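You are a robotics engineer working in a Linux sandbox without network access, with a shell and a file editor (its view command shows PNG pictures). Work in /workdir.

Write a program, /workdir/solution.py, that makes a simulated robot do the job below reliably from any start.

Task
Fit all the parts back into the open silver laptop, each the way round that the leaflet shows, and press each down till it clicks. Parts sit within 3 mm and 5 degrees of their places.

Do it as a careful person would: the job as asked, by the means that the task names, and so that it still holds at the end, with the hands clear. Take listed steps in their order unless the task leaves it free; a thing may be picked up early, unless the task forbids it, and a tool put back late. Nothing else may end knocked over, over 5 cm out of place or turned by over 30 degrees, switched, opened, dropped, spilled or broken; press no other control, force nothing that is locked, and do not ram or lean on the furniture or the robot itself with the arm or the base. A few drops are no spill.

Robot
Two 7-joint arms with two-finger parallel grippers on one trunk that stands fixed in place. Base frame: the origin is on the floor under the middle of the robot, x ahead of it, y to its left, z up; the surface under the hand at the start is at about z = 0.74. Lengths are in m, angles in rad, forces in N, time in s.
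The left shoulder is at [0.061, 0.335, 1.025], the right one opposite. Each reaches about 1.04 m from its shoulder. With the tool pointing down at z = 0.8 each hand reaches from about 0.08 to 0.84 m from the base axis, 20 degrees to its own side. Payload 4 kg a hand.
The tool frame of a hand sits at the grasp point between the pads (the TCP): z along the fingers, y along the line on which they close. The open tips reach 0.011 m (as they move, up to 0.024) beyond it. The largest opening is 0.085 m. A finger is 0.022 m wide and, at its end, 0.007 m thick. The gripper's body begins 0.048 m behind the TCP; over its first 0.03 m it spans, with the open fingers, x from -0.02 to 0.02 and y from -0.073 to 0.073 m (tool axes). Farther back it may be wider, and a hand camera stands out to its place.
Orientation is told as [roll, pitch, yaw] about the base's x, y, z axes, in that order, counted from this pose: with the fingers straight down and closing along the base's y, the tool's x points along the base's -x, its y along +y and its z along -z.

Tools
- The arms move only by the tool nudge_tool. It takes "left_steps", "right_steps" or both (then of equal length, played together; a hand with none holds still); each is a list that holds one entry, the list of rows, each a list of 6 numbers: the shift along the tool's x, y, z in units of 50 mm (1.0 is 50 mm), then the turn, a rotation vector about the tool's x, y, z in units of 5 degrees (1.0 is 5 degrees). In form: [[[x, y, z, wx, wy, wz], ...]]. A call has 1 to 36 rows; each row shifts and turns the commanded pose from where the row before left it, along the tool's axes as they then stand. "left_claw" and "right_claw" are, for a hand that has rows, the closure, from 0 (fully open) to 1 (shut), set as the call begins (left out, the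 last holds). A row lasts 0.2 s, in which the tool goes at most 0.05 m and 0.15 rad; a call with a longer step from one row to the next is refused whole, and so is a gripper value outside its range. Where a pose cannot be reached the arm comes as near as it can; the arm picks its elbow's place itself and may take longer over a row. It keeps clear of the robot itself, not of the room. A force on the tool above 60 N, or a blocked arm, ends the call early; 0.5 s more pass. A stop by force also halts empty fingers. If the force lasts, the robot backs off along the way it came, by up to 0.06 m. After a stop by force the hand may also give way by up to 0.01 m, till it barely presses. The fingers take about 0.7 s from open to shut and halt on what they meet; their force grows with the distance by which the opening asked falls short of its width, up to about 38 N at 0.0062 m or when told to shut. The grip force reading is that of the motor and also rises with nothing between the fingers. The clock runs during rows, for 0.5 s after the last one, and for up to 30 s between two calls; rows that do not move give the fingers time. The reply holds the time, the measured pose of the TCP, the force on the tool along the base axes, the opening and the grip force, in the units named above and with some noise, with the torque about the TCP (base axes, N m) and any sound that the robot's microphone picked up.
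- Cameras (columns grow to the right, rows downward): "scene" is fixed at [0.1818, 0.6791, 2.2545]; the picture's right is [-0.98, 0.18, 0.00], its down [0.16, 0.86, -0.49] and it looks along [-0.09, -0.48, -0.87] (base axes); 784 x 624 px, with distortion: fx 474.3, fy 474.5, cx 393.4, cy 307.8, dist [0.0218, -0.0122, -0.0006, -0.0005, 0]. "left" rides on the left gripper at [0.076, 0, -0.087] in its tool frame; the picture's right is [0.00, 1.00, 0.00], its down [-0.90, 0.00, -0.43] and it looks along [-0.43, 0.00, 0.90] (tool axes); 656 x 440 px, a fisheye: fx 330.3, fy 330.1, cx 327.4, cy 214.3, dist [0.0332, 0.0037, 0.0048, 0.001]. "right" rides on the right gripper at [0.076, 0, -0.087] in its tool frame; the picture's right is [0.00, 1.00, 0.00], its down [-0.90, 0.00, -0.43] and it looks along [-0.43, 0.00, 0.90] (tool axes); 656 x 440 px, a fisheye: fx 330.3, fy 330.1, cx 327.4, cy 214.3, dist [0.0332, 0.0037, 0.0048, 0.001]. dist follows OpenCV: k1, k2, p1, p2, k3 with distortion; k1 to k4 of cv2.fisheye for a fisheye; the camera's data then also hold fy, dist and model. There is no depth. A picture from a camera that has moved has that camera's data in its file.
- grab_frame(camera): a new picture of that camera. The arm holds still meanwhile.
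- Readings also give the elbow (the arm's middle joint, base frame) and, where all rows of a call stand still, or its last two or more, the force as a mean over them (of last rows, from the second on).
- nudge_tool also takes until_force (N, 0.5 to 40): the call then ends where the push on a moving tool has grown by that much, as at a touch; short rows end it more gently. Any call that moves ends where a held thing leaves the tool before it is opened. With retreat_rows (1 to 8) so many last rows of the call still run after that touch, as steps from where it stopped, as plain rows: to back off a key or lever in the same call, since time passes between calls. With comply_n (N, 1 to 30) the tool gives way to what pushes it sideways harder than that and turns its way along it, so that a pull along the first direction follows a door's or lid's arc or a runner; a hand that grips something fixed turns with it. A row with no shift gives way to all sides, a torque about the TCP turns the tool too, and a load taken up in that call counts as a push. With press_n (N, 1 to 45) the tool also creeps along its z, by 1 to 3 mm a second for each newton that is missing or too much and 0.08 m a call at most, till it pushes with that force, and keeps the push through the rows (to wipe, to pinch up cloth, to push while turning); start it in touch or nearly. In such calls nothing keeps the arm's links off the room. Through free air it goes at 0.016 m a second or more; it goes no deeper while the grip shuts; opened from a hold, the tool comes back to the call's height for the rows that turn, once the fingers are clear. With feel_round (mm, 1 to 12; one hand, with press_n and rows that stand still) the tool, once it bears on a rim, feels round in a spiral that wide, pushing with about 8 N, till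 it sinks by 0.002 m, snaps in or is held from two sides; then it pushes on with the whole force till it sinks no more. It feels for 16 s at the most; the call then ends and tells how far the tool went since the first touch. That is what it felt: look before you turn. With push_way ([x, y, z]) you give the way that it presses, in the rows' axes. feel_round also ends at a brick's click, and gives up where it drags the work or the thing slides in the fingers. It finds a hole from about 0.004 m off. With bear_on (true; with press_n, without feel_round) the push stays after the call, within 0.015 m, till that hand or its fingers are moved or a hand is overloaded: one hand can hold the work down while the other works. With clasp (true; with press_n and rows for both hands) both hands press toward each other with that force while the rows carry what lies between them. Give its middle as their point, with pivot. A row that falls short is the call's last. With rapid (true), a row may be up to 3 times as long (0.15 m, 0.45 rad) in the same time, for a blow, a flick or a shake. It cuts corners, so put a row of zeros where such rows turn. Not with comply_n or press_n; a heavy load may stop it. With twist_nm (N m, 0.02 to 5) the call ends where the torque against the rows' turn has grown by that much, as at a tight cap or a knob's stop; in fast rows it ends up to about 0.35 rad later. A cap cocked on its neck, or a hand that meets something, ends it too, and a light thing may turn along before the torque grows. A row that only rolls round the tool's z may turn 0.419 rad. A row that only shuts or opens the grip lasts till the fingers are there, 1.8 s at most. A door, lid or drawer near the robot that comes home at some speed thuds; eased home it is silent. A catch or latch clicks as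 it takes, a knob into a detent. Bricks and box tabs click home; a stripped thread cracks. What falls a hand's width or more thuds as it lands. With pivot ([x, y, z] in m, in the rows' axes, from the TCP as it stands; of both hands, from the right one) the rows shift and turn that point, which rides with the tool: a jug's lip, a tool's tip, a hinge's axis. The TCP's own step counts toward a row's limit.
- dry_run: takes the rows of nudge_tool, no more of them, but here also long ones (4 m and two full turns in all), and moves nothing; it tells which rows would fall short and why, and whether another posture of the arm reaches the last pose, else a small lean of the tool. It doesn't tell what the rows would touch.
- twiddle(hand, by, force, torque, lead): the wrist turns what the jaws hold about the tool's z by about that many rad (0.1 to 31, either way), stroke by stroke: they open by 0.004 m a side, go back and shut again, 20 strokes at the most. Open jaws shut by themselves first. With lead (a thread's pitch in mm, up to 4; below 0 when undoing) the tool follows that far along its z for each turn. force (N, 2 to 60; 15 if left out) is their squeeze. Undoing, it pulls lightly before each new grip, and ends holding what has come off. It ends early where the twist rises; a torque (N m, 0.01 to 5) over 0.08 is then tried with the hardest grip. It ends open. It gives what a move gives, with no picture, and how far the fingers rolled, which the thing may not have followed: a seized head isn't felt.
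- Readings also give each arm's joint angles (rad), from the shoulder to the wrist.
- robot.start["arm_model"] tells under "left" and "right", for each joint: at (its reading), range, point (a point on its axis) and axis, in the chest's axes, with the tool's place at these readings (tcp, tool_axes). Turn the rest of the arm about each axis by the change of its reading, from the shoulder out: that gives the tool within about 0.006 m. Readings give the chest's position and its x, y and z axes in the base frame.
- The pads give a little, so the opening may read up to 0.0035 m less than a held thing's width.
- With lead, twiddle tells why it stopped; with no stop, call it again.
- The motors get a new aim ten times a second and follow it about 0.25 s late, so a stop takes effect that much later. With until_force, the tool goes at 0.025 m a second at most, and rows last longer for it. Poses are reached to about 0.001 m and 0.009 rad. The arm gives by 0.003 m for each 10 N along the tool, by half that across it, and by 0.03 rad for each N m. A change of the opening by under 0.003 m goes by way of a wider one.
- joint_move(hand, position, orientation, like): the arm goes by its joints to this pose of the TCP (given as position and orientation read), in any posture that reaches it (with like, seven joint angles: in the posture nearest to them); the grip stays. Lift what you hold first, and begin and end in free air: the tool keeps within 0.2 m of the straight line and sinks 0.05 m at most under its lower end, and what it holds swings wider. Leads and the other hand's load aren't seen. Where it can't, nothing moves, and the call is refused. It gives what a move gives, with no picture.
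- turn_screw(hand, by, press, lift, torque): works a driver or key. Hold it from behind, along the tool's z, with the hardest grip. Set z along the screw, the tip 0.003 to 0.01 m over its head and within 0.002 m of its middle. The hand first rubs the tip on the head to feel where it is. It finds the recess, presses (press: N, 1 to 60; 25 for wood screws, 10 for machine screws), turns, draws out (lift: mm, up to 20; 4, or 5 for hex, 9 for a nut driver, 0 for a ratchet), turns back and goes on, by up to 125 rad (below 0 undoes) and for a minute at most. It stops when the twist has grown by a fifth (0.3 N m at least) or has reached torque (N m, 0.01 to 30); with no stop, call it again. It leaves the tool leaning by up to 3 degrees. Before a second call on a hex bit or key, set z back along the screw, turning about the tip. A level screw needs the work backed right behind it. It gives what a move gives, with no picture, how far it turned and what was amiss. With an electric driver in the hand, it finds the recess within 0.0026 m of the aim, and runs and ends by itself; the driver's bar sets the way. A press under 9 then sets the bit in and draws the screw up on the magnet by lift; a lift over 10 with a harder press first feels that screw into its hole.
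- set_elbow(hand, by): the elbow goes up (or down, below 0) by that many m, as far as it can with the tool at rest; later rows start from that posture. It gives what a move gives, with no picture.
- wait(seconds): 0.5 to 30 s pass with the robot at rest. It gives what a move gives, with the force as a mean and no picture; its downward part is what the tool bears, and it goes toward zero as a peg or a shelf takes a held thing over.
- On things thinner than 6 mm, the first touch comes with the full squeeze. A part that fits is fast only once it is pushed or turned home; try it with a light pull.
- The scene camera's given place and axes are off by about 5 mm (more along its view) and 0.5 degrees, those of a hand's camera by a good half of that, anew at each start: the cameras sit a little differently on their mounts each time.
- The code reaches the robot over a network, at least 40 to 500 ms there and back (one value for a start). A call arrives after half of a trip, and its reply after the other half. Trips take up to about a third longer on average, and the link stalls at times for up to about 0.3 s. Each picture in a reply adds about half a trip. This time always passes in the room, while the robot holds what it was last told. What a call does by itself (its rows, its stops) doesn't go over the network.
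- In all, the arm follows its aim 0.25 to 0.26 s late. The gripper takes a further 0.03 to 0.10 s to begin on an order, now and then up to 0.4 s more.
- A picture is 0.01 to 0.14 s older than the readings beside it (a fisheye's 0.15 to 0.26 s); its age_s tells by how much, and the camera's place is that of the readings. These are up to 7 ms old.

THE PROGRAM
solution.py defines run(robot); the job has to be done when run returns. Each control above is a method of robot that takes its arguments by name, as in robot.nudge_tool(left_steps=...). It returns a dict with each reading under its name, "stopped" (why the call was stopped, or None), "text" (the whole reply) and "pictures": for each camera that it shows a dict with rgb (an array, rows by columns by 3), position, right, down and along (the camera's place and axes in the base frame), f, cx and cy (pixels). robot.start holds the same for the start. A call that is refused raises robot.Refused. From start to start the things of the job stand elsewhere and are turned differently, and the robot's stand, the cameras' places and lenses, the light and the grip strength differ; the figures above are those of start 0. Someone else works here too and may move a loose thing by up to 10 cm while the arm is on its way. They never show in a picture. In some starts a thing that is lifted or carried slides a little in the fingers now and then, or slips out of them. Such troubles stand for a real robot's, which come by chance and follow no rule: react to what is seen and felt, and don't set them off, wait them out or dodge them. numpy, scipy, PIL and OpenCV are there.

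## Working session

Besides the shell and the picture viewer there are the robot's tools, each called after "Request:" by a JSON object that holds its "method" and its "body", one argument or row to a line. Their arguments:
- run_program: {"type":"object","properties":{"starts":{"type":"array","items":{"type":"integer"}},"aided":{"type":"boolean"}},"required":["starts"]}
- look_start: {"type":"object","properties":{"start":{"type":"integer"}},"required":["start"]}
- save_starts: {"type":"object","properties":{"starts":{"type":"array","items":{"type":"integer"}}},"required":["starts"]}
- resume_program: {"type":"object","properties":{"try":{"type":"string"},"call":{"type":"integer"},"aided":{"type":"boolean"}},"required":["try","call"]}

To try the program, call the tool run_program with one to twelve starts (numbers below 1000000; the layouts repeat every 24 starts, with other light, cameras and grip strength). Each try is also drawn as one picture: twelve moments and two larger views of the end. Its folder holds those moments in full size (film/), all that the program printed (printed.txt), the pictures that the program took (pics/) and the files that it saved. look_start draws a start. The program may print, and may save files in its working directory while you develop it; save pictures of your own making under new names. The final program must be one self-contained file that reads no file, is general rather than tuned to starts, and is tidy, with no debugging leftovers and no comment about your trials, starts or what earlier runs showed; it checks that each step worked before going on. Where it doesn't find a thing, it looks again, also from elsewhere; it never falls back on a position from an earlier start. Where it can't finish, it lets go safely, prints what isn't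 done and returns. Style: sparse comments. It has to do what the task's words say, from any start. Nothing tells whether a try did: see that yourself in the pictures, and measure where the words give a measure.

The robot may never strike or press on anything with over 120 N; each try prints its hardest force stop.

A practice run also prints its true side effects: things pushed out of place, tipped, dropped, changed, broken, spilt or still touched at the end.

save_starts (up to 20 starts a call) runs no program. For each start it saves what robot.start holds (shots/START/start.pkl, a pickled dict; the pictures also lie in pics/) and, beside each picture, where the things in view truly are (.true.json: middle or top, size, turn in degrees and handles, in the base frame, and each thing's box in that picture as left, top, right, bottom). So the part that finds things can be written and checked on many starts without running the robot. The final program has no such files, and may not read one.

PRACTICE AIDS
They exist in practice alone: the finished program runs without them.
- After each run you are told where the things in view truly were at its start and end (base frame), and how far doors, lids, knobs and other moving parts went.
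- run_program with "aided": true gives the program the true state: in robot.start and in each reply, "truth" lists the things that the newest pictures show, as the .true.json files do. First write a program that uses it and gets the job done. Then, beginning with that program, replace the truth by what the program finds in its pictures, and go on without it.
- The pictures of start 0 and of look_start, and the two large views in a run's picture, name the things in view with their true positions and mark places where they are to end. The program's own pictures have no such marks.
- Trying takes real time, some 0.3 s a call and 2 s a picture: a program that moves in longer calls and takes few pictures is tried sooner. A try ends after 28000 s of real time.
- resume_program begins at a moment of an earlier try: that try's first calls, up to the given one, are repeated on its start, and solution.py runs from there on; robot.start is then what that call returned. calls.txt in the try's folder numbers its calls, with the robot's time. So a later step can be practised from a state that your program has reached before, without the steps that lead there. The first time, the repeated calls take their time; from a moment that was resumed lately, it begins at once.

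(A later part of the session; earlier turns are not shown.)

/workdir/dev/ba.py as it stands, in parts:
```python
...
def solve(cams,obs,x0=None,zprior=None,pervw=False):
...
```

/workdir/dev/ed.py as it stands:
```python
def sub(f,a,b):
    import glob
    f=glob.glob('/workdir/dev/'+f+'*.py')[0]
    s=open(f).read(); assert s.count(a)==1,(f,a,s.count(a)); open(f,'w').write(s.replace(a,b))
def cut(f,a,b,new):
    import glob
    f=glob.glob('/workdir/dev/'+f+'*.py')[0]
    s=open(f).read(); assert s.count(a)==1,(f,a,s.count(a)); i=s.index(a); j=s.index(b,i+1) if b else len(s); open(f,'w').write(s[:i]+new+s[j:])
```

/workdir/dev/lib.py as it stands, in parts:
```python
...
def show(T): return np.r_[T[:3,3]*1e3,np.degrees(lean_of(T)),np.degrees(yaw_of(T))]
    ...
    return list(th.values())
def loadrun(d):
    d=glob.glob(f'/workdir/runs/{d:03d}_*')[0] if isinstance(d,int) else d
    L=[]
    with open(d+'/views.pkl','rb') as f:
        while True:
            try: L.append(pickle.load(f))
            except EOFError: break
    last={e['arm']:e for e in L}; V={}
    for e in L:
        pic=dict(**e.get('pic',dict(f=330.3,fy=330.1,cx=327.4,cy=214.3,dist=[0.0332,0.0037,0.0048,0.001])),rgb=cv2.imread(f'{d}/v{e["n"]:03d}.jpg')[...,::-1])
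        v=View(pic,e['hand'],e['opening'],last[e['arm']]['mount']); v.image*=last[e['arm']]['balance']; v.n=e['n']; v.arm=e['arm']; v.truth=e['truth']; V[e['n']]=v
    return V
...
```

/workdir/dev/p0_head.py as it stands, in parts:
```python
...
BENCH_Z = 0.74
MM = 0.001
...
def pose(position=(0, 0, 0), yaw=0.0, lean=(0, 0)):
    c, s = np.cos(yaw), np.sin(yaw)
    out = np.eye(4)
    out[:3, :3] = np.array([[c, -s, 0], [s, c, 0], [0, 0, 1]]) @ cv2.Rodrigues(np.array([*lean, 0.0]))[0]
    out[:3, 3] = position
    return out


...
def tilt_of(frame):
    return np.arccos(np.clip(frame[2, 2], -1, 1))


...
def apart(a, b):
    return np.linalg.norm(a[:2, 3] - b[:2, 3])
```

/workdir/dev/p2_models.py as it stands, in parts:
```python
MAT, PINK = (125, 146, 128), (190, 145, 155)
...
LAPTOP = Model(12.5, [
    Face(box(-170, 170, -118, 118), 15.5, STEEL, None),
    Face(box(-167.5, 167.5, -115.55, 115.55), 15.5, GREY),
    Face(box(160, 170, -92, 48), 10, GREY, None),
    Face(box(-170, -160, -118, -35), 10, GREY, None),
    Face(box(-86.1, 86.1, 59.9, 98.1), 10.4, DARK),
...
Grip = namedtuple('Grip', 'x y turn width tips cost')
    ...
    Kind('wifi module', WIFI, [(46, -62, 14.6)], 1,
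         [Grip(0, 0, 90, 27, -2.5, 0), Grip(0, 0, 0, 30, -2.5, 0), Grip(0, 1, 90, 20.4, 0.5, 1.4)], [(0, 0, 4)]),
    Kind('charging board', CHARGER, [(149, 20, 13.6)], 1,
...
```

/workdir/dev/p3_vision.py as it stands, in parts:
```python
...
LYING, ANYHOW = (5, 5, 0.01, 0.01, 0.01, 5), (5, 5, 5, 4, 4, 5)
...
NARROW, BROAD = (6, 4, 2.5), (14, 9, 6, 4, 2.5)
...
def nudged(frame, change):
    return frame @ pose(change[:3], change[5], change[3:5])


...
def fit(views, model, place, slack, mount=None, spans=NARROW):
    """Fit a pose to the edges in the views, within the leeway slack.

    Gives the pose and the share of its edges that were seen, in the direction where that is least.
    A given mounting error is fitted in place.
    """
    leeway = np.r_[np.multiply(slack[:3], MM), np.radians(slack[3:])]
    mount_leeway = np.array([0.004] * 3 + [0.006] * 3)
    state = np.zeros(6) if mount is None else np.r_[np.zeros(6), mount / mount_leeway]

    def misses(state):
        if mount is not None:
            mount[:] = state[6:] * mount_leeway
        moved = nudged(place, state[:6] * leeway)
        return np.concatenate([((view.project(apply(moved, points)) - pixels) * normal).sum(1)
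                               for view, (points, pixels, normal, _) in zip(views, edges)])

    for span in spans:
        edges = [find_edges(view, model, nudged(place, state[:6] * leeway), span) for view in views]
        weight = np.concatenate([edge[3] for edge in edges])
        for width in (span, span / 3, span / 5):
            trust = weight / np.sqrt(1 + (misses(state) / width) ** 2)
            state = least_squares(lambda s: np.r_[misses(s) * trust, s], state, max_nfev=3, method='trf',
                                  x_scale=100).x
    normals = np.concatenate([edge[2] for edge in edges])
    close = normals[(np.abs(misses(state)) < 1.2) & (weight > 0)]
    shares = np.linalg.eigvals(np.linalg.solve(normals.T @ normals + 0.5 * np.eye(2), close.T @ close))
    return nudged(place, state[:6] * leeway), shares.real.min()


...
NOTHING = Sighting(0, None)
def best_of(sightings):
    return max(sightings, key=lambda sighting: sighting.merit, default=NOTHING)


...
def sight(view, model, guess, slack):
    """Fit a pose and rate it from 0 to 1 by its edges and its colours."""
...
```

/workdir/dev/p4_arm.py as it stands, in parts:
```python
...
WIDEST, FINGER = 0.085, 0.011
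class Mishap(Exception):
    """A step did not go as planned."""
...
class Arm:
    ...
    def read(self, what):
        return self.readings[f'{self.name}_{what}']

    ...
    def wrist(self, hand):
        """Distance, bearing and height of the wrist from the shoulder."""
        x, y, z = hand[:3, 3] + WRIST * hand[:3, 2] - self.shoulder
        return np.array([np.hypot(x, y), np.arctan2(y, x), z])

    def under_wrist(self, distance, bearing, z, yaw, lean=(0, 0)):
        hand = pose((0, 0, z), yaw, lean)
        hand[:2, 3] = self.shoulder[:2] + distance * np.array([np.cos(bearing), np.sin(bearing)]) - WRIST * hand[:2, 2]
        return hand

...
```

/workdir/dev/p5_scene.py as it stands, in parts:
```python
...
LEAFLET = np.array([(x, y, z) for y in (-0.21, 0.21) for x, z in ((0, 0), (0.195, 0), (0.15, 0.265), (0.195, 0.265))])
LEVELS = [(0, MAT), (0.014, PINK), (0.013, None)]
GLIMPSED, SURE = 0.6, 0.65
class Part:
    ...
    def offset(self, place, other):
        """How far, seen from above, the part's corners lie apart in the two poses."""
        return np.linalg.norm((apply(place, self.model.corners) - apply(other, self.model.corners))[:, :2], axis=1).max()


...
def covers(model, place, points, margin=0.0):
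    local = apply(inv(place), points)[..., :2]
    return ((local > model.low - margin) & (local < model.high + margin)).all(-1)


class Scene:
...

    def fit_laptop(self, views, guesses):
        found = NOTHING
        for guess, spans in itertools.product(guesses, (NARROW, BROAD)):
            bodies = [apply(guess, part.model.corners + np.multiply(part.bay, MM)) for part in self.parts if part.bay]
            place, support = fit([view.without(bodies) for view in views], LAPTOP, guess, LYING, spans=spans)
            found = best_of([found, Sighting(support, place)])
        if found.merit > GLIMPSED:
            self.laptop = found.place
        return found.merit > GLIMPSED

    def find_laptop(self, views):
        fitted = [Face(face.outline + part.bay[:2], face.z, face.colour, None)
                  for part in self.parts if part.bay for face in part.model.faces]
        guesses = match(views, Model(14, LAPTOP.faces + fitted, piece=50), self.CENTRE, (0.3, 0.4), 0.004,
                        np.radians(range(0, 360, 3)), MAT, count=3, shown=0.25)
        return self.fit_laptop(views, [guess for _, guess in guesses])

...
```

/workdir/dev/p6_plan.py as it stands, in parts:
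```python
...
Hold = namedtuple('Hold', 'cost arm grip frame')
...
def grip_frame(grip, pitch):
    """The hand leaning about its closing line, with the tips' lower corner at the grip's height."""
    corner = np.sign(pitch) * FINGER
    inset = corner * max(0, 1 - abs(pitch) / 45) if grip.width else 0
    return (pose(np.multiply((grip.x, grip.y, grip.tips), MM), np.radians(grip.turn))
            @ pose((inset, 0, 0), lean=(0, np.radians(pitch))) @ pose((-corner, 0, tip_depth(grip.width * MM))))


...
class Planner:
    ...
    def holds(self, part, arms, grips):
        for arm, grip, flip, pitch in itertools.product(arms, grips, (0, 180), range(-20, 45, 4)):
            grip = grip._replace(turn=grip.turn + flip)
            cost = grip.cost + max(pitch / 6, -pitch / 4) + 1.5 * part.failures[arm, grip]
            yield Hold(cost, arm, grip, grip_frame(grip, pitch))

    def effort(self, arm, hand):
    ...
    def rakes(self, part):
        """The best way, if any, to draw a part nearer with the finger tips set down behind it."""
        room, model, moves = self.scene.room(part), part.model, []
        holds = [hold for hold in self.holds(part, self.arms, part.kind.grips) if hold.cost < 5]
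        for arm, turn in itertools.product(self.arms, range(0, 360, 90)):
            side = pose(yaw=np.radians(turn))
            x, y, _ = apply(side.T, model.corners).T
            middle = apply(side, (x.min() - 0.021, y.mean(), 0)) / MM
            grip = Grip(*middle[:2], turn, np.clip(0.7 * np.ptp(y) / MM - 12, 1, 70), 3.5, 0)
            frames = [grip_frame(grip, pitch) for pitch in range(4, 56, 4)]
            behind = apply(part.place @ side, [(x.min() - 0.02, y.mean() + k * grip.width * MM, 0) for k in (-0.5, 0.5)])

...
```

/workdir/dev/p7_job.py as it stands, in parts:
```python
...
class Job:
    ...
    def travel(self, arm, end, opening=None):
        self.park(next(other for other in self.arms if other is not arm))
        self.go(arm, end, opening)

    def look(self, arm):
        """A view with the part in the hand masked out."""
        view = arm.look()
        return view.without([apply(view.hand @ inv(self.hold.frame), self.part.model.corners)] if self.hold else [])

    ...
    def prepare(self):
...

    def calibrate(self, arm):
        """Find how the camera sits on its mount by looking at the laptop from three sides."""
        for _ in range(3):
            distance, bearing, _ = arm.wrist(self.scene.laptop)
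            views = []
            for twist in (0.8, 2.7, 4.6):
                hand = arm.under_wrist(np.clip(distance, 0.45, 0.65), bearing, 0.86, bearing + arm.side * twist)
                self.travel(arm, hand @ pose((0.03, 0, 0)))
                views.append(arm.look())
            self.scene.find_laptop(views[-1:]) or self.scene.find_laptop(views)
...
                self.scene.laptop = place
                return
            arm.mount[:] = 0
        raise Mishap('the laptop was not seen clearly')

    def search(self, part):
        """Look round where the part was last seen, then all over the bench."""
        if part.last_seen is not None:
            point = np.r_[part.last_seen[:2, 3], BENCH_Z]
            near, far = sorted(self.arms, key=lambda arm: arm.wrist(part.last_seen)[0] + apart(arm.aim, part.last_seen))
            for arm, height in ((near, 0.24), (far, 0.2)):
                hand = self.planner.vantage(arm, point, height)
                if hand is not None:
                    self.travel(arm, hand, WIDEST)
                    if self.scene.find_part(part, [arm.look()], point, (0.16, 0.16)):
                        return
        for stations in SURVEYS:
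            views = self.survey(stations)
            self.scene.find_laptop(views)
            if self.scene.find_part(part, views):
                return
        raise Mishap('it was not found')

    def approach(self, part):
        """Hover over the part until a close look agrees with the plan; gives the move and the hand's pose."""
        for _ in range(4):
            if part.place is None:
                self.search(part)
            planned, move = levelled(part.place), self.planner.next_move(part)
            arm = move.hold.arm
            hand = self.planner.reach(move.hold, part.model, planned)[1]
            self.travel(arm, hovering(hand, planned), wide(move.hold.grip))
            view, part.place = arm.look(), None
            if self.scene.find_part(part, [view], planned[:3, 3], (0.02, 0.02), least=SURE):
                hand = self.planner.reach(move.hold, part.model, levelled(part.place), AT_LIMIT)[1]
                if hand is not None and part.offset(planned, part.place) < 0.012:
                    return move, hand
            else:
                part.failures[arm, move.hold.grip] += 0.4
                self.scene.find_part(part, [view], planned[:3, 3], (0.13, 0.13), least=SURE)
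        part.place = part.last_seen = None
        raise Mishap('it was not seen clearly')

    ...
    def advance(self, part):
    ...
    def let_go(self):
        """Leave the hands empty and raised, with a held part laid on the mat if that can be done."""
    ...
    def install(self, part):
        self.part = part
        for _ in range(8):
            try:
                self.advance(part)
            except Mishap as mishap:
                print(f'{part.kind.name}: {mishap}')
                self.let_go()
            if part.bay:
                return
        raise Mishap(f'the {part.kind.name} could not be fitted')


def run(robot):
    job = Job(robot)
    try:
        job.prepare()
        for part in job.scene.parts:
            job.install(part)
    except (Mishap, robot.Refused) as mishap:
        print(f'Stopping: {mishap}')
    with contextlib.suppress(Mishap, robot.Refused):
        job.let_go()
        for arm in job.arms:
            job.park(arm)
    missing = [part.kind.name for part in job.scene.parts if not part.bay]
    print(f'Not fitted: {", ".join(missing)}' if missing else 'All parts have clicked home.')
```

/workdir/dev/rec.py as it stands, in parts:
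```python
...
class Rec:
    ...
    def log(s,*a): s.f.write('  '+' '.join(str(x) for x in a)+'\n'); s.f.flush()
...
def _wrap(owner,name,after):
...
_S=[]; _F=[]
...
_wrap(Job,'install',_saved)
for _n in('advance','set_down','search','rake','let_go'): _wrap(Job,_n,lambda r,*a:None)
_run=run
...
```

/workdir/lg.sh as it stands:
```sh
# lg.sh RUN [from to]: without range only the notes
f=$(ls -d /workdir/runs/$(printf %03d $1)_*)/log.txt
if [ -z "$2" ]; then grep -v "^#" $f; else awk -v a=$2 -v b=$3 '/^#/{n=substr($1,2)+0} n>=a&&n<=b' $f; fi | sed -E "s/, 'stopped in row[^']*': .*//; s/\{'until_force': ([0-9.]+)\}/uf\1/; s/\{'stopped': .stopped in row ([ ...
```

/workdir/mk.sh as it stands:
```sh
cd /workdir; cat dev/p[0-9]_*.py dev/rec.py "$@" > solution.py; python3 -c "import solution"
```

```bash
cd /workdir && W=150 sh lg.sh 10 | head -90
```

```text
  next_move == ram board insert right cost 1.0 w=30 frame (0 0 21.6 0) to (469 -112.3 756.8 -1.1)
  forced shift (660 -510 740 -109.6)
  recognise ram board r=0.02 0.92 (490.3 -347.2 754 -109.6) [([0.49,-0.346,0.756],-109.0,0,0.754)]
  grasp w=0.03 (0.2 0 21.5 0)
  next_move == ram board insert right cost 0.7 w=30 frame (0 0 21.6 0) to (469 -112.3 756.8 -1.1)
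  recognise ram board r=0.02 0.93 (659.5 -510.3 740 -109.7) [([0.659,-0.51,0.742],-110.0,0,0.74)]
  grasp w=0.0301 (0.1 0 22.3 0)
  check_hold 0.81 0.83 (-0.3 -0.3 22.8 0)
  fit_laptop 0.99 (506.6 -138.7 740 -0.9)
  lower clicks 0 (-0.1 0.2 1.8 -0.1 0.1 0.1)
  press True
  install ram board done at call 27 t=175.8
  next_move == clock cell insert right cost 0.7 w=20.4 frame (0 0 25.2 180) to (597.5 -204.2 752.8 -0.9)
  forced shift (660 -510 740 60)
  recognise clock cell r=0.02 0.84 (561.7 -403.6 754 0) [([0.561,-0.403,0.757],-109.0,0,0.754)]
  grasp w=0.0211 (-0.5 0 25.1 180)
  next_move == clock cell insert right cost 0.4 w=20.4 frame (0 0 25.2 180) to (597.5 -204.2 752.8 -0.9)
  recognise clock cell r=0.02 0.88 (659.9 -510.5 740 60) [([0.66,-0.51,0.743],-109.0,0,0.74)]
  grasp w=0.0206 (0.1 0 25.5 180)
  check_hold 0.73 0.73 (-0.2 0.5 25.5 -180)
  fit_laptop 0.98 (506.6 -139.2 740 -0.8)
  lower clicks 1 (0 0 2.1 -0.1 0.1 -0.4)
  press True
  install clock cell done at call 48 t=219.0
  next_move == wifi module insert right cost 0.5 w=27 frame (0 0 21.3 -90) to (551.7 -201.9 754.6 -0.8)
  forced shift (690 -480 740 -77.2)
  recognise wifi module r=0.02 0.80 (577.5 -358.1 754 -108.8) [([0.577,-0.358,0.756],-109.0,0,0.754)]
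  grasp w=0.0273 (0 0.3 21.7 -90)
  next_move == wifi module insert right cost 0.7 w=27 frame (0 0 21.3 -90) to (551.7 -201.9 754.6 -0.8)
  recognise wifi module r=0.02 0.76 (689.6 -481.1 740 -78) [([0.69,-0.481,0.742],-78.0,0,0.74)]
  !! grasp the fingers did not close on it as they should
  next_move == wifi module insert right cost 2.1 w=20.4 frame (0 1 24.7 -90) to (551.7 -201.9 754.6 -0.8)
  recognise wifi module r=0.02 0.80 (689.7 -479.6 740 -77.2) [([0.69,-0.479,0.742],-78.0,0,0.74)]
  grasp w=0.0214 (0 1.5 24.8 -90)
  !! check_hold it sits askew in the fingers
  next_move == wifi module insert right cost 2.2 w=27 frame (0 0 21.3 -90) to (551.7 -201.9 754.6 -0.8)
  recognise wifi module r=0.02 0.84 (690.7 -480.6 740 -77) [([0.691,-0.48,0.742],-77.0,0,0.74)]
  !! grasp the fingers did not close on it as they should
  next_move == wifi module insert right cost 2.4 w=30 frame (-0.7 0 21.8 0 -4 0) to (551.7 -201.9 754.6 -0.8)
  recognise wifi module r=0.02 0.89 (690.2 -479.4 740 -77.3) [([0.69,-0.479,0.742],-77.0,0,0.74)]
  !! grasp the fingers did not close on it as they should
  next_move == wifi module insert right cost 2.8 w=27 frame (0 0 21.3 90) to (551.7 -201.9 754.6 -0.8)
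  recognise wifi module r=0.02 0.76 (689.6 -478.8 740 -77) [([0.691,-0.479,0.742],-77.0,0,0.74)]
  !! grasp the fingers did not close on it as they should
  next_move == wifi module insert right cost 2.7 w=30 frame (0 0 21.1 180) to (551.7 -201.9 754.6 -0.8)
  recognise wifi module r=0.02 0.87 (690.5 -479.5 740 -77.6) [([0.691,-0.479,0.742],-77.0,0,0.74)]
  !! grasp the fingers did not close on it as they should
  next_move == wifi module insert right cost 3.5 w=30 frame (0 0 21.1 180) to (551.7 -201.9 754.6 -0.8)
  recognise wifi module r=0.02 0.89 (689.8 -480.4 741.8 0.1 1.1 -77.9) [([0.69,-0.479,0.742],-78.0,0,0.74)]
  !! grasp the fingers did not close on it as they should
  !! install the wifi module could not be fitted
```

```bash
cd /workdir && W=250 sh lg.sh 10 57 122 | grep -v "^  \|grab" | sed -E 's/ j=\[[^]]*\]//; s/ o=\[[^]]*\]//; s/t=[0-9.]+ //' | awk 'NR<=16 || /n=2 d=.0.0,0.0,0.0/' | cut -c1-150; python3 -c "
import cv2,numpy as np,glob
f=sorted(glob.glob('runs/010_start2/v0[5-7]*.jpg')); print(f)
a=[cv2.resize(cv2.imread(x)[170:370,228:428],None,fx=2,fy=2) for x in f[1:4]]
cv2.imwrite('pics/a.png',np.hstack(a))"
```

```text
#57 r n=3 d=[0.0,0.0,-26.1]  p=[689.9,-480.1,815.1] F=[0.1,0.1,0.0] w=0.0371 g=0.0 
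#58 r n=3 d=[-0.8,0.7,0.6] {'claw': 0.541} p=[689.1,-481.4,814.0] F=[-0.19,-0.22,0.11] w=0.0393 g=0.0 
#60 r n=15 d=[-0.1,0.3,52.0] uf5 p=[689.7,-481.8,762.6] F=[-1.1,1.8,1.4] w=0.0393 g=0.1 
#61 r n=1 d=[0.0,-0.5,0.9] uf5 p=[689.7,-481.7,762.6] F=[0.3,-0.4,3.8] w=0.0393 g=0.2 
#62 r n=1 d=[-0.0,-0.4,0.9] uf5 p=[689.7,-481.7,762.5] F=[-0.5,-1.1,5.0] w=0.0393 g=0.1 
#63 r n=1 d=[-0.0,-0.4,0.8] uf5 p=[689.7,-481.7,762.5] F=[-2.6,-0.1,6.3] w=0.0393 g=0.1 
#64 r n=1 d=[-0.0,-0.4,0.8] uf5 p=[689.7,-481.7,762.5] F=[-1.9,-1.6,6.4] w=0.0393 g=0.3 
#65 r n=2 d=[0.0,0.0,0.0] {'claw': 0.753} p=[690.7,-479.6,764.8] F=[-1.1,0.33,8.31] w=0.0211 g=0.9 
#66 r n=5 d=[0.0,0.0,-25.0] {'claw': 0.611} p=[689.3,-481.1,783.3] F=[0.1,0.0,-0.8] w=0.0329 g=0.1 
#67 r n=3 d=[0.0,0.0,-31.4]  p=[688.6,-480.3,814.8] F=[-0.7,-0.2,0.2] w=0.0329 g=0.1 
#68 r n=3 d=[2.9,0.3,-2.5] {'claw': 0.619} p=[691.5,-480.5,816.4] F=[0.14,-0.19,-0.02] w=0.0329 g=0.0 
#70 r n=15 d=[-1.2,-0.2,52.0] uf5 p=[691.1,-479.2,764.8] F=[-0.2,0.0,1.0] w=0.0329 g=0.1 
#71 r n=2 d=[0.0,0.0,0.0] {'claw': 0.831} p=[690.8,-479.2,765.5] F=[-0.14,0.1,0.52] w=0.0214 g=33.9 
#72 r n=5 d=[0.0,0.0,-50.5]  p=[690.8,-479.6,815.9] F=[-0.6,-0.2,0.2] w=0.0214 g=34.4 
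#73 r n=12 d=[102.8,-291.5,-1.8]  p=[551.1,-200.3,817.3] F=[-0.42,0.37,-0.26] w=0.0214 g=33.8 
#75 r n=12 d=[-140.5,276.0,-0.2]  p=[691.9,-480.4,817.3] F=[0.25,-0.49,0.06] w=0.0207 g=34.4 
#82 r n=2 d=[0.0,0.0,0.0] {'claw': 0.753} p=[691.6,-480.8,765.1] F=[0.35,-0.17,2.63] w=0.0212 g=0.3 
#92 r n=2 d=[0.0,0.0,0.0] {'claw': 0.718} p=[691.3,-477.7,765.2] F=[-1.07,-0.56,8.28] w=0.0238 g=0.0 
#103 r n=2 d=[0.0,0.0,0.0] {'claw': 0.753} p=[691.8,-479.0,764.8] F=[-1.83,-0.03,8.23] w=0.0207 g=0.7 
#113 r n=2 d=[0.0,0.0,0.0] {'claw': 0.718} p=[691.4,-479.6,764.7] F=[-1.91,-0.31,8.43] w=0.0236 g=0.2 
#119 r n=2 d=[0.0,0.0,0.0] {'claw': 0.718} p=[690.2,-480.7,764.9] F=[-0.11,0.17,2.37] w=0.0236 g=0.2 
['runs/010_start2/v050.jpg', 'runs/010_start2/v059.jpg', 'runs/010_start2/v069.jpg', 'runs/010_start2/v074.jpg']
```

View /workdir/pics/a.png

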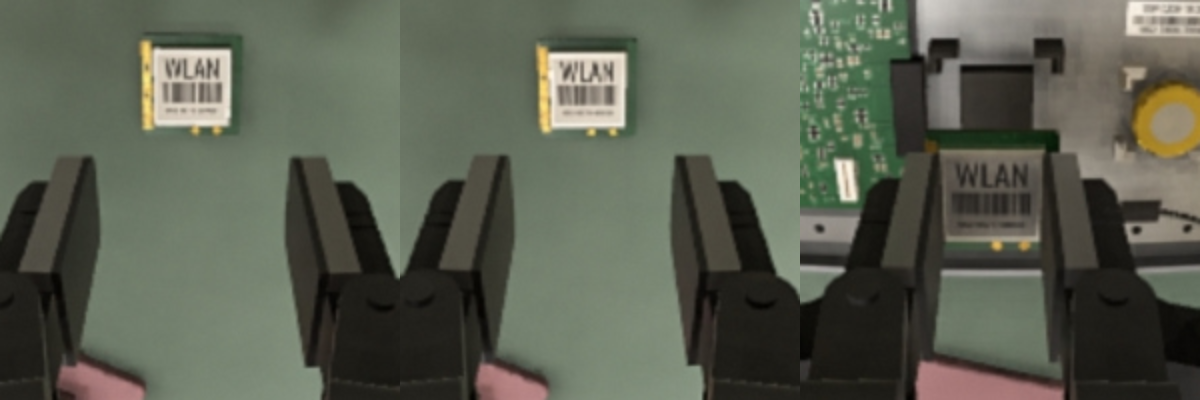

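```bash
cd /workdir && cat > dev/e1.py <<'E'
from ed import *
sub('p2','Grip(0, 1, 90, 20.4, 0.5, 1.4)], [(0, 0, 4)]),','''Grip(0, 1, 90, 21.2, 0.5, 2),
          Grip(0, 1, 0, 23.4, 0.5, 2.5)], [(0, 0, 4)]),''')
sub('p3','''    shares = np.linalg.eigvals(np.linalg.solve(normals.T @ normals + 0.5 * np.eye(2), close.T @ close))
    return nudged(place, state[:6] * leeway), shares.real.min()
''','''    overall = len(close) / (len(normals) + 1) * np.eye(2)
    shares = np.linalg.solve(normals.T @ normals + 3 * np.eye(2), close.T @ close + 3 * overall)
    return nudged(place, state[:6] * leeway), np.linalg.eigvals(shares).real.min()
''')
sub('p5','LEVELS = [(0, MAT), (0.014, PINK), (0.013, None)]','REST_HEIGHT = 0.014\nLEVELS = [(0, MAT), (REST_HEIGHT, PINK), (0.013, None)]')
sub('p5','''    def fit_laptop(self''','''    def on_rest(self, place):
        return abs(place[2, 3] - BENCH_Z - REST_HEIGHT) < 0.003 and not covers(LAPTOP, self.laptop, place[:3, 3])

    def fit_laptop(self''')
sub('p6','''        for arm, grip, flip, pitch in itertools.product(arms, grips, (0, 180), range(-20, 45, 4)):
''','''        lies_flat = not self.scene.on_rest(part.place)
        for arm, grip, flip, pitch in itertools.product(arms, grips, (0, 180), range(-20, 45, 4)):
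''')
sub('p6','''            yield Hold(cost, arm, grip, grip_frame(grip, pitch))
''','''            yield Hold(cost + 4 * (lies_flat and grip.tips < 0), arm, grip, grip_frame(grip, pitch))
''')
sub('p6','if hold.cost < 5]','if tilt_of(hold.frame) < 0.5]')
sub('p7','''                if hand is not None and part.offset(planned, part.place) < 0.012:
''','''                as_planned = part.offset(planned, part.place) < 0.012 and abs((planned - part.place)[2, 3]) < 0.008
                if as_planned and hand is not None:
''')
cut('p7','    def calibrate(self, arm):','    def search(','''    def circle(self, arm):
        """Views of the laptop from three sides."""
        distance, bearing, _ = arm.wrist(self.scene.laptop)
        views = []
        for twist in (0.8, 2.7, 4.6):
            hand = arm.under_wrist(np.clip(distance, 0.45, 0.65), bearing, 0.86, bearing + arm.side * twist)
            self.travel(arm, hand @ pose((0.03, 0, 0)), WIDEST)
            views.append(arm.look())
        return views

    def calibrate(self, arm):
        """Find how the camera sits on its mount."""
        for _ in range(3):
            views = self.circle(arm)
            self.scene.find_laptop(views[-1:]) or self.scene.find_laptop(views)
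            place, _ = fit(views, LAPTOP, self.scene.laptop, LYING, arm.mount, BROAD)
            if all(fit([view], LAPTOP, place, [0.01] * 6, spans=[2.5])[1] > GLIMPSED for view in views):
                self.scene.laptop = place
                return
            arm.mount[:] = 0
        raise Mishap('the laptop was not seen clearly')

    def inspect(self):
        """Look the laptop over; a part that is not seen in its bay counts as not fitted."""
        scene = self.scene
        views = self.circle(min(self.arms, key=lambda arm: arm.wrist(scene.laptop)[0]))
        if not (scene.fit_laptop(views, [scene.laptop]) or scene.find_laptop(views)):
            raise Mishap('the laptop was not seen clearly for the last check')
        for part in scene.parts:
            seat = scene.seat(part.bay)
            found = best_of(sight(view, part.model, seat, LYING) for view in views)
            if found is not NOTHING and (found.merit < 0.45 or apart(found.place, seat) > 3 * MM):
                part.bay = part.place = None

''')
sub('p7','''        for _ in range(8):
            try:
                self.advance(part)
            except Mishap as mishap:
                print(f'{part.kind.name}: {mishap}')
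                self.let_go()
            if part.bay:
                return
        raise Mishap(f'the {part.kind.name} could not be fitted')
''','''        for _ in range(12):
            try:
                self.advance(part)
            except Mishap as mishap:
                print(f'{part.kind.name}: {mishap}')
                self.let_go()
            if part.bay:
                return
        raise Mishap(f'the {part.kind.name} could not be fitted')

    def missing(self):
        return [part for part in self.scene.parts if not part.bay]

    def work(self):
        self.prepare()
        for _ in range(2):
            for part in self.missing():
                self.install(part)
            self.inspect()
            if not self.missing():
                return
''')
sub('p7','''        job.prepare()
        for part in job.scene.parts:
            job.install(part)
''','''        job.work()
''')
sub('p7','''    missing = [part.kind.name for part in job.scene.parts if not part.bay]
''','''    missing = [part.kind.name for part in job.missing()]
''')
sub('rec',"for _n in('advance'","""_wrap(Job,'inspect',lambda r,j:' '.join('%.2f/%.1f'%(b.merit,apart(b.place,p.last_seen)*1e3 if b.merit else 0) for k,p in enumerate(j.scene.parts) for b in [best_of(_S[-33:][3*k:3*k+3])]))
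for _n in('advance'""")
E
cd dev && python3 e1.py; cd ..; sh mk.sh; python3 dev/plansim.py
```

```text
0 0.3s fan sL28 iL0, ram  iR16, spea iR8g1, spea iL12g1, batt sL0 iR36R3
1 0.4s batt iL0r2
2 0.4s batt rL40+1(0.18) iL0
3 0.4s fan iR4, ram  iR4, batt iL12*11
4 0.4s ram  iR8, spea iR8g1, batt iL8*3
5 0.4s ram  iR4, batt sL20 iL0*1
6 0.4s spea iL24r9*6, batt iL8
7 0.4s port iR0g1.5, batt iL12*4
8 0.4s batt iL20*10
9 0.4s batt iL8*3
10 0.4s spea iL12
11 0.6s spea sL0g1 iR4, batt iL16*5
12 0.4s spea iL0r2, batt rL28(0.12) iL0
13 0.4s batt sL28*10 iL4*4
14 0.4s heat iL12, disk iR12*5, spea iL8g1
15 0.5s spea sL0 iR4, batt rL20(0.05) sL12 iL-4
16 0.4s fan sL32 iL0, char iR4, disk iR4+1*1, batt iL0*1
17 0.4s disk sR28g3+-1*8 iR0, batt iL0*1
18 0.5s spea iL20+-1*6
19 0.5s spea sL0 iR4, batt iL0r6*-1
20 0.4s disk iR20+-2*7, spea sL36 iL0, batt iL0+3*1
21 0.4s fan iL8*3
22 0.3s char iR12, port iR8, disk iR8, spea iL16, batt iL4r3
23 0.4s char iR12, port iR8, disk sR4 iR0, spea iL0g1, batt sL28 iL0
```

Request:
{"method": "run_program", "body": {
  "starts": [0,6,19],
  "aided": true
}}

```text
start 0: the program ran to its end; ended at 47 s after 24 calls; force stops 0; side effects: none; picture: runs/011_start0/film.png
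truly, at the start (base frame, m): silver laptop middle [0.71, -0.048, 0.75], turned -90.0 degrees; blower fan middle [0.895, 0.237, 0.745], turned 98.0 degrees; copper heat pipe middle [0.712, 0.215, 0.744], turned 16.0 degrees; laptop ram board middle [0.678, -0.3, 0.756], turned -92.0 degrees; wifi module middle [0.765, -0.285, 0.756], turned -92.0 degrees; yellow clock cell middle [0.764, -0.332, 0.757], turned -92.0 degrees; slim disk middle [0.523, -0.309, 0.744], turned -62.0 degrees; blue port board middle [0.678, -0.38, 0.758], turned -92.0 degrees; charging board middle [0.762, -0.382, 0.76], turned -92.0 degrees; flat battery middle [0.731, 0.337, 0.745], turned -1.0 degrees; laptop speaker middle [0.521, 0.056, 0.745], turned 164.0 degrees; laptop speaker middle [0.447, -0.002, 0.745], turned -51.0 degrees; pink parts rest middle [0.715, -0.333, 0.747], turned -92.0 degrees
truly, at the end (base frame, m): silver laptop middle [0.71, -0.048, 0.75], turned -90.0 degrees; blower fan middle [0.895, 0.237, 0.745], turned 98.0 degrees; copper heat pipe middle [0.712, 0.215, 0.744], turned 16.0 degrees; laptop ram board middle [0.678, -0.3, 0.756], turned -92.0 degrees; wifi module middle [0.765, -0.285, 0.756], turned -92.0 degrees; yellow clock cell middle [0.764, -0.332, 0.757], turned -92.0 degrees; slim disk middle [0.523, -0.309, 0.744], turned -62.0 degrees; blue port board middle [0.678, -0.38, 0.758], turned -92.0 degrees; charging board middle [0.762, -0.382, 0.76], turned -92.0 degrees; flat battery middle [0.731, 0.337, 0.745], turned -1.0 degrees; laptop speaker middle [0.521, 0.056, 0.745], turned 164.0 degrees; laptop speaker middle [0.447, -0.002, 0.745], turned -51.0 degrees; power module middle [0.643, 0.412, 0.766], turned -90.0 degrees; finned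 heat sink middle [0.643, 0.49, 0.763], turned -90.0 degrees; cooler fan middle [0.623, 0.588, 0.753], turned -90.0 degrees; pink parts rest middle [0.715, -0.333, 0.747], turned -92.0 degrees
Stopping: the laptop and its leaflet were not found
Not fitted: fan, heat pipe, ram board, clock cell, wifi module, charging board, port board, disk, speaker, speaker, battery

start 6: the program ran to its end; ended at 45 s after 24 calls; force stops 0; side effects: none; picture: runs/011_start6/film.png
truly, at the start (base frame, m): silver laptop middle [0.635, 0.007, 0.75], turned -88.0 degrees; blower fan middle [0.448, 0.272, 0.745], turned -56.0 degrees; copper heat pipe middle [0.613, 0.319, 0.744], turned -66.0 degrees; laptop ram board middle [0.509, -0.273, 0.756], turned -84.0 degrees; wifi module middle [0.592, -0.245, 0.756], turned -84.0 degrees; yellow clock cell middle [0.598, -0.293, 0.757], turned -84.0 degrees; slim disk middle [0.717, -0.297, 0.744], turned 154.0 degrees; blue port board middle [0.52, -0.352, 0.758], turned -84.0 degrees; charging board middle [0.603, -0.343, 0.76], turned -84.0 degrees; flat battery middle [0.753, 0.315, 0.745], turned -90.0 degrees; laptop speaker middle [0.444, 0.065, 0.745], turned -59.0 degrees; laptop speaker middle [0.894, 0.238, 0.745], turned 170.0 degrees; pink parts rest middle [0.55, -0.3, 0.747], turned -84.0 degrees; black video plug middle [0.625, -0.565, 0.745], turned -90.0 degrees
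truly, at the end (base frame, m): silver laptop middle [0.635, 0.007, 0.75], turned -88.0 degrees; blower fan middle [0.448, 0.272, 0.745], turned -56.0 degrees; copper heat pipe middle [0.613, 0.319, 0.744], turned -66.0 degrees; laptop ram board middle [0.509, -0.273, 0.756], turned -84.0 degrees; wifi module middle [0.592, -0.245, 0.756], turned -84.0 degrees; yellow clock cell middle [0.598, -0.293, 0.757], turned -84.0 degrees; slim disk middle [0.717, -0.297, 0.744], turned 154.0 degrees; blue port board middle [0.52, -0.352, 0.758], turned -84.0 degrees; charging board middle [0.603, -0.343, 0.76], turned -84.0 degrees; flat battery middle [0.753, 0.315, 0.745], turned -90.0 degrees; laptop speaker middle [0.444, 0.065, 0.745], turned -59.0 degrees; laptop speaker middle [0.894, 0.238, 0.745], turned 170.0 degrees; power module middle [0.543, 0.512, 0.766], turned -90.0 degrees; finned heat sink middle [0.543, 0.59, 0.763], turned -90.0 degrees; pink parts rest middle [0.55, -0.3, 0.747], turned -84.0 degrees; black video plug middle [0.625, -0.565, 0.745], turned -90.0 degrees
Stopping: the laptop and its leaflet were not found
Not fitted: fan, heat pipe, ram board, clock cell, wifi module, charging board, port board, disk, speaker, speaker, battery

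start 19: the program ran to its end; ended at 609 s after 283 calls; force stops 0; side effects: none; picture: runs/011_start19/film.png
truly, at the start (base frame, m): silver laptop middle [0.552, -0.069, 0.75], turned 177.0 degrees; blower fan middle [0.46, 0.14, 0.745], turned 105.0 degrees; copper heat pipe middle [0.588, 0.187, 0.744], turned 177.0 degrees; laptop ram board middle [0.481, -0.294, 0.756], turned -103.0 degrees; wifi module middle [0.569, -0.296, 0.756], turned -103.0 degrees; yellow clock cell middle [0.558, -0.343, 0.757], turned -103.0 degrees; slim disk middle [0.717, -0.34, 0.744], turned 29.0 degrees; blue port board middle [0.465, -0.372, 0.758], turned -103.0 degrees; charging board middle [0.546, -0.391, 0.76], turned -103.0 degrees; flat battery middle [0.81, 0.328, 0.745], turned -88.0 degrees; laptop speaker middle [0.667, 0.408, 0.745], turned 7.0 degrees; laptop speaker middle [0.484, 0.332, 0.745], turned -179.0 degrees; pink parts rest middle [0.511, -0.334, 0.747], turned -103.0 degrees; power module middle [0.543, 0.462, 0.766], turned -90.0 degrees; leaflet middle [0.858, -0.038, 0.873], turned -94.0 degrees; red ram stick middle [0.685, 0.458, 0.763], turned -90.0 degrees
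truly, at the end (base frame, m): silver laptop middle [0.552, -0.069, 0.75], turned 177.0 degrees; blower fan middle [0.667, 0.002, 0.756], turned 177.0 degrees; copper heat pipe middle [0.643, -0.022, 0.759], turned 177.0 degrees; laptop ram board middle [0.588, -0.097, 0.759], turned 177.0 degrees; wifi module middle [0.509, -0.005, 0.757], turned 178.0 degrees; yellow clock cell middle [0.463, -0.001, 0.756], turned 13.0 degrees; slim disk middle [0.471, -0.074, 0.756], turned 177.0 degrees; blue port board middle [0.407, -0.007, 0.758], turned 177.0 degrees; charging board middle [0.402, -0.082, 0.76], turned 178.0 degrees; flat battery middle [0.548, -0.148, 0.756], turned 177.0 degrees; laptop speaker middle [0.416, -0.149, 0.756], turned -3.0 degrees; laptop speaker middle [0.68, -0.161, 0.756], turned -3.0 degrees; power module middle [0.543, 0.462, 0.766], turned -90.0 degrees; pink parts rest middle [0.511, -0.334, 0.747], turned -103.0 degrees; finned heat sink middle [0.543, 0.54, 0.763], turned -90.0 degrees; card rack middle [0.623, 0.562, 0.747], turned -90.0 degrees
wifi module: stopped in row 12 (right hand): the held thing left the tool; the commanded pose is now the measured one
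wifi module: the fingers did not close on it as they should
wifi module: the fingers did not close on it as they should
wifi module: the fingers met something on the way down
wifi module: the fingers met something on the way down
charging board: its place cannot be reached with this hold
port board: stopped in row 9 (right hand): the held thing left the tool; the commanded pose is now the measured one
speaker: stopped in row 13 (left hand): the held thing left the tool; the commanded pose is now the measured one
All parts have clicked home.
```

```bash
cd /workdir; cat > lg.sh <<'E'
# lg.sh RUN START [from to]: without range only the notes
f=/workdir/runs/$(printf %03d $1)_start$2/log.txt
if [ -z "$3" ]; then grep -v "^#" $f; else awk -v a=$3 -v b=$4 '/^#/{n=substr($1,2)+0} n>=a&&n<=b' $f; fi | sed -E "s/, 'stopped in row[^']*': .*//; s/\{'until_force': ([0-9.]+)\}/uf\1/; s/\{'stopped': .stopped in row ([0-9]+) \([a-z ]*\)/STOP\1/; s/, /,/g; s/ j=\[[^]]*\]/${J:+&}/; s/t=[0-9.]+ //; s/recognise /see /; s/next_move //; s/; the commanded pose.*//" | cut -c1-${W:-170}
E
sed -i "s|d=glob.glob(f'/workdir/runs/{d:03d}_\*')\[0\] if isinstance(d,int) else d|d=glob.glob(f'/workdir/runs/{d:03d}_start{s}')[0]|; s|def loadrun(d):|def loadrun(d,s='*'):|" dev/lib.py
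sh lg.sh 11 0; sh lg.sh 11 6; sh lg.sh 11 19 | grep -v "r=0.42" | awk '/== wifi/{p=1} p' | grep -v "fit_laptop 0.[89]\|press True" | head -90
```

```text
  fit_laptop 0.46 False
  fit_laptop 0.42 False
  !! prepare the laptop and its leaflet were not found
  fit_laptop 0.52 False
  fit_laptop 0.49 False
  !! prepare the laptop and its leaflet were not found
  == wifi module insert right cost 0.5 w=30 frame (0 0 21.1 0) to (508.7 -5.4 754.6 177.3)
  see wifi module r=0.02 0.87 (569 -295.9 754 -103.8) [([0.569,-0.296,0.756],-103.0,0,0.754)]
  grasp w=0.0304 (-0.2 0 21.4 0)
  !! advance stopped in row 12 (right hand): the held thing left the tool
  see wifi module r=0.16 0.59 (407.2 43.1 740 87.9) [([0.507,0.0,0.759],165.0,7,0.755)]
  see wifi module r=0.16 0.88 (507.4 -0.7 757.8 -3 0.6 164.8) [([0.507,0.0,0.759],165.0,7,0.755)]
  == wifi module insert left cost 2.2 w=21.2 frame (0 1 24.7 -90) to (508.7 -5.4 754.6 177.3)
  see wifi module r=0.02 0.86 (507.2 -0.4 757.4 -5.2 -0.5 164.8) [([0.507,0.0,0.759],165.0,7,0.755)]
  !! grasp the fingers did not close on it as they should
  == wifi module insert right cost 2.7 w=21.2 frame (0 1 24.7 90) to (508.7 -5.4 754.6 177.3)
  see wifi module r=0.02 0.83 (509.9 -4.1 754.6 -2.9 1.4 164) [([0.51,-0.003,0.759],164.0,5,0.755)]
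  !! grasp the fingers did not close on it as they should
  == wifi module insert left cost 3.1 w=21.2 frame (0 1 24.7 90) to (508.7 -5.4 754.6 177.3)
  see wifi module r=0.02 0.74 (510.8 -3.7 754 -2.1 3.6 163.9) [([0.511,-0.003,0.759],164.0,7,0.754)]
  !! grasp the fingers met something on the way down
  == wifi module insert left cost 3.2 w=23.4 frame (0 1 24.6 0) to (508.7 -5.4 754.6 177.3)
  see wifi module r=0.02 0.85 (510.6 -2.5 754.5 -1.5 5.3 165.1) [([0.511,-0.003,0.759],164.0,7,0.754)]
  !! grasp the fingers met something on the way down
  == wifi module insert right cost 3.4 w=23.4 frame (0 1 24.6 180) to (508.7 -5.4 754.6 177.3)
  see wifi module r=0.02 0.90 (511.3 -3.3 756.7 -0.6 5.2 164.3) [([0.511,-0.003,0.759],164.0,7,0.754)]
  grasp w=0.0231 (0.3 1 26 180)
  check_hold 0.74 0.79 (0.6 1 26.1 -180)
  lower clicks 2 (-0.7 0 1 0.3)
  install wifi module done at call 141 t=308.5
  == charging board insert right cost 0.7 w=13.2 frame (4.2 0 29.4 0) to (401.9 -82.1 753.6 177.3)
  see charging board r=0.02 0.96 (546.4 -391.3 753.3 0 1 -103.6) [([0.546,-0.391,0.76],-103.0,0,0.754)]
  grasp w=0.0129 (4.2 0 29.2 0)
  check_hold 0.74 0.84 (8.2 -0.1 27.1 -0.2 9.9 0.1)
  fit_laptop 1.00 (551.9 -70.8 740 176.9)
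  check_hold 0.68 0.75 (12 0 24.3 -0.3 19.9 0.1)
  !! advance its place cannot be reached with this hold
  == charging board insert right cost 2.1 w=13.2 frame (4.2 0 29.4 0) to (402 -82.5 753.6 177.3)
  see charging board r=0.02 0.97 (629.2 -419.4 740 -103.9) [([0.629,-0.419,0.746],-104.0,0,0.74)]
  grasp w=0.0131 (4.2 0 29 0)
  check_hold 0.74 0.75 (4.2 -0.2 29.1 0)
  lower clicks 4 (0 0.2 0.4 0.2 0.1 0.1)
  install charging board done at call 166 t=355.8
  == port board insert right cost 0.8 w=36 frame (6.5 0 26 0) to (407.5 -6.5 753.6 177.4)
  see port board r=0.02 0.89 (464.9 -371.8 754 -103.4) [([0.465,-0.372,0.758],-103.0,0,0.754)]
  grasp w=0.0363 (6.4 0 26.1 0)
  !! advance stopped in row 9 (right hand): the held thing left the tool
  see port board r=0.16 0.51 (436.7 -281.7 740 85.3) [([0.483,-0.289,0.758],-122.0,0,0.754)]
  see port board r=0.16 0.00 False [([0.483,-0.289,0.758],-122.0,0,0.754)]
  == port board insert right cost 1.3 w=36 frame (6.5 0 26 180) to (407.1 -6.4 753.6 177.3)
  see port board r=0.02 0.81 (483.5 -288.4 753.8 0.5 0.7 -122.4) [([0.483,-0.289,0.758],-122.0,0,0.754)]
  grasp w=0.036 (7.2 0 25.7 180)
  check_hold 0.42 0.60 (11.1 -0.1 27.4 -1.4 -7.7 -179.1)
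  check_hold 0.59 0.71 (8.9 0.4 27.9 0.3 -4.6 -179.9)
  lower clicks 5 (-0.1 0 -0.4 0.3 -0.1 -0.2)
  install port board done at call 202 t=434.1
  == disk insert right cost 1.1 w=54 frame (0 0 22.7 180) to (471.4 -73.4 751.5 177.2)
  see disk r=0.02 0.94 (717.7 -339.8 740 29.2) [([0.717,-0.34,0.744],29.0,0,0.74)]
  grasp w=0.054 (-0.2 0 23.1 180)
  check_hold 0.93 0.93 (-0.2 0.2 23.5 179.8)
  lower clicks 6 (0.2 0.1 0.3 0.2 0.2 -0.1)
  install disk done at call 216 t=461.2
  == speaker insert left cost 0.8 w=22 frame (0 0 26.6 180) to (415.8 -148.8 750.6 -2.8)
  see speaker r=0.02 0.87 (484 333.1 740 1.1) [([0.667,0.408,0.745],7.0,0,0.74),([0.484,0.332,0.745],-179.0,0,0.74)]
  grasp w=0.022 (0.1 0 26.8 180)
  !! advance stopped in row 13 (left hand): the held thing left the tool
  see speaker r=0.16 0.89 (517.6 105.8 740 -0.6) [([0.667,0.408,0.745],7.0,0,0.74),([0.518,0.105,0.745],180.0,0,0.74)]
  == speaker insert right cost 0.7 w=22 frame (0 0 26.6 0) to (679.5 -161.7 750.6 177.2)
  see speaker r=0.02 0.97 (517.7 105.9 741.8 0.5 0.5 -0.5) [([0.667,0.408,0.745],7.0,0,0.74),([0.518,0.105,0.745],180.0,0,0.74)]
  grasp w=0.0221 (-0.6 0 26.5 0)
  check_hold 0.91 0.87 (0.1 -0.2 26.9 0.1)
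  lower clicks 7 (-1 0.2 1.7 -0.2 0.2 0)
  install speaker done at call 240 t=515.0
  == speaker insert left cost 0.8 w=22 frame (0 0 26.6 180) to (415.7 -148.8 750.6 -2.7)
  see speaker r=0.02 0.90 (667 408.7 740 6.7) [([0.667,0.408,0.745],7.0,0,0.74),([0.68,-0.161,0.756],-3.0,0,0.751)]
  grasp w=0.022 (0.9 0 26.7 180)
  check_hold 0.84 0.84 (0.7 -0.3 26.7 180)
  lower clicks 2 (-0.1 -0.4 2.1 0 -0.2 0.3)
  install speaker done at call 257 t=552.2
  == battery insert left cost 6.7 w=46 frame (0 0 25.1 0) to (548.6 -147 750.6 177.5)
  see battery r=0.02 0.92 (809.5 328.1 740 -88.3) [([0.81,0.328,0.745],-88.0,0,0.74)]
  grasp w=0.0463 (-0.7 0 24.7 0)
  check_hold 0.81 0.76 (-0.5 0.2 24.7 0)
  lower clicks 3 (0.3 0.4 5.3 0.1 -0.1 -0.1)
  install battery done at call 275 t=587.6
  inspect 0.98/1.2 0.98/0.5 0.92/0.6 0.94/0.5 0.93/0.2 0.88/0.8 0.93/0.4 0.85/0.4 0.94/0.3 0.95/1.2 0.94/1.0
```

```bash
cd /workdir && grep -B1 "check_hold\|r=0.16" runs/011_start19/log.txt | grep -v "^--" | cut -c1-60 | paste - - | sed -n 5,16p; cat > dev/pv.py <<'E'
import cv2,numpy as np,sys
# pv.py RUN START mode n...   mode f full, c centre crop
d=f'/workdir/runs/{int(sys.argv[1]):03d}_start{sys.argv[2]}'; a=[]
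for n in sys.argv[4:]:
    im=cv2.imread(f'{d}/v{int(n):03d}.jpg')
    if sys.argv[3]=='c': im=cv2.resize(im[150:370,218:438],None,fx=1.5,fy=1.5,interpolation=cv2.INTER_CUBIC)
    cv2.putText(im,n,(5,15),0,.5,(0,0,255)); a.append(im)
k=min(len(a),2 if sys.argv[3]=='f' else 4); a+=[a[0]*0]*(-len(a)%k)
cv2.imwrite('/workdir/pics/a.png',np.vstack([np.hstack(a[i:i+k]) for i in range(0,len(a),k)]))
E
```

```text
#86 grab right	  recognise wifi module r=0.16 0.59 (407.2 43.1 740 87.9) [(
#89 grab left	  recognise wifi module r=0.16 0.88 (507.4 -0.7 757.8 -3 0.6
#131 grab right	  check_hold 0.74 0.79 (0.6 1 26.1 -180)
#149 grab right	  check_hold 0.74 0.84 (8.2 -0.1 27.1 -0.2 9.9 0.1)
#151 grab right	  check_hold 0.68 0.75 (12 0 24.3 -0.3 19.9 0.1)
#164 grab right	  check_hold 0.74 0.75 (4.2 -0.2 29.1 0)
#176 grab right	  recognise port board r=0.16 0.51 (436.7 -281.7 740 85.3) [
#179 grab left	  recognise port board r=0.16 0.00 False [([0.483, -0.289, 0
#198 grab right	  check_hold 0.42 0.60 (11.1 -0.1 27.4 -1.4 -7.7 -179.1)
#200 grab right	  check_hold 0.59 0.71 (8.9 0.4 27.9 0.3 -4.6 -179.9)
#213 grab right	  check_hold 0.93 0.93 (-0.2 0.2 23.5 179.8)
#227 grab left	  recognise speaker r=0.16 0.89 (517.6 105.8 740 -0.6) [([0.
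```

```bash
cd /workdir && python3 dev/pv.py 11 19 c 149 164 198 200; cp pics/a.png pics/b.png; python3 dev/pv.py 11 19 f 86 89 176 179; python3 -c "
import cv2,numpy as np
a,b=cv2.imread('pics/a.png'),cv2.imread('pics/b.png'); cv2.imwrite('pics/a.png',np.vstack([b[:,:1312],a]))"; cat > dev/t6.py <<'E'
exec(open('/workdir/dev/lib.py').read())
V=loadrun(11,19)
for n,name in ((131,'wifi'),(149,'charg'),(151,'charg'),(164,'charg'),(198,'port'),(200,'port')):
    print(n,show(V[n].hand),[(t['centre'],t['yaw'],t.get('tilt'),t['foot_top_z']) for t in V[n].truth if name in t['name']])
E
python3 dev/t6.py
```

```text
131 [507.77  -6.39 818.69   0.05   0.21  -2.85] [([0.507, -0.005, 0.796], 177.0, 1, [0.793, 0.798])]
149 [399.09 -82.22 821.47  -0.06  -0.01 177.15] [([0.403, -0.082, 0.799], 177.0, 0, [0.793, 0.805])]
151 [394.74 -81.41 819.79  -0.24   9.9  177.05] [([0.403, -0.082, 0.798], 177.0, 10, [0.79, 0.806])]
164 [398.06 -83.82 820.58   0.13   0.11 177.43] [([0.402, -0.084, 0.797], 178.0, 0, [0.792, 0.803])]
198 [398.53  -5.63 816.98   0.16   0.11  -2.72] [([0.405, -0.006, 0.793], 177.0, 5, [0.788, 0.798])]
200 [396.09  -5.14 819.74  -1.36  -7.7   -1.94] [([0.406, -0.006, 0.797], 178.0, 3, [0.791, 0.802])]
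```

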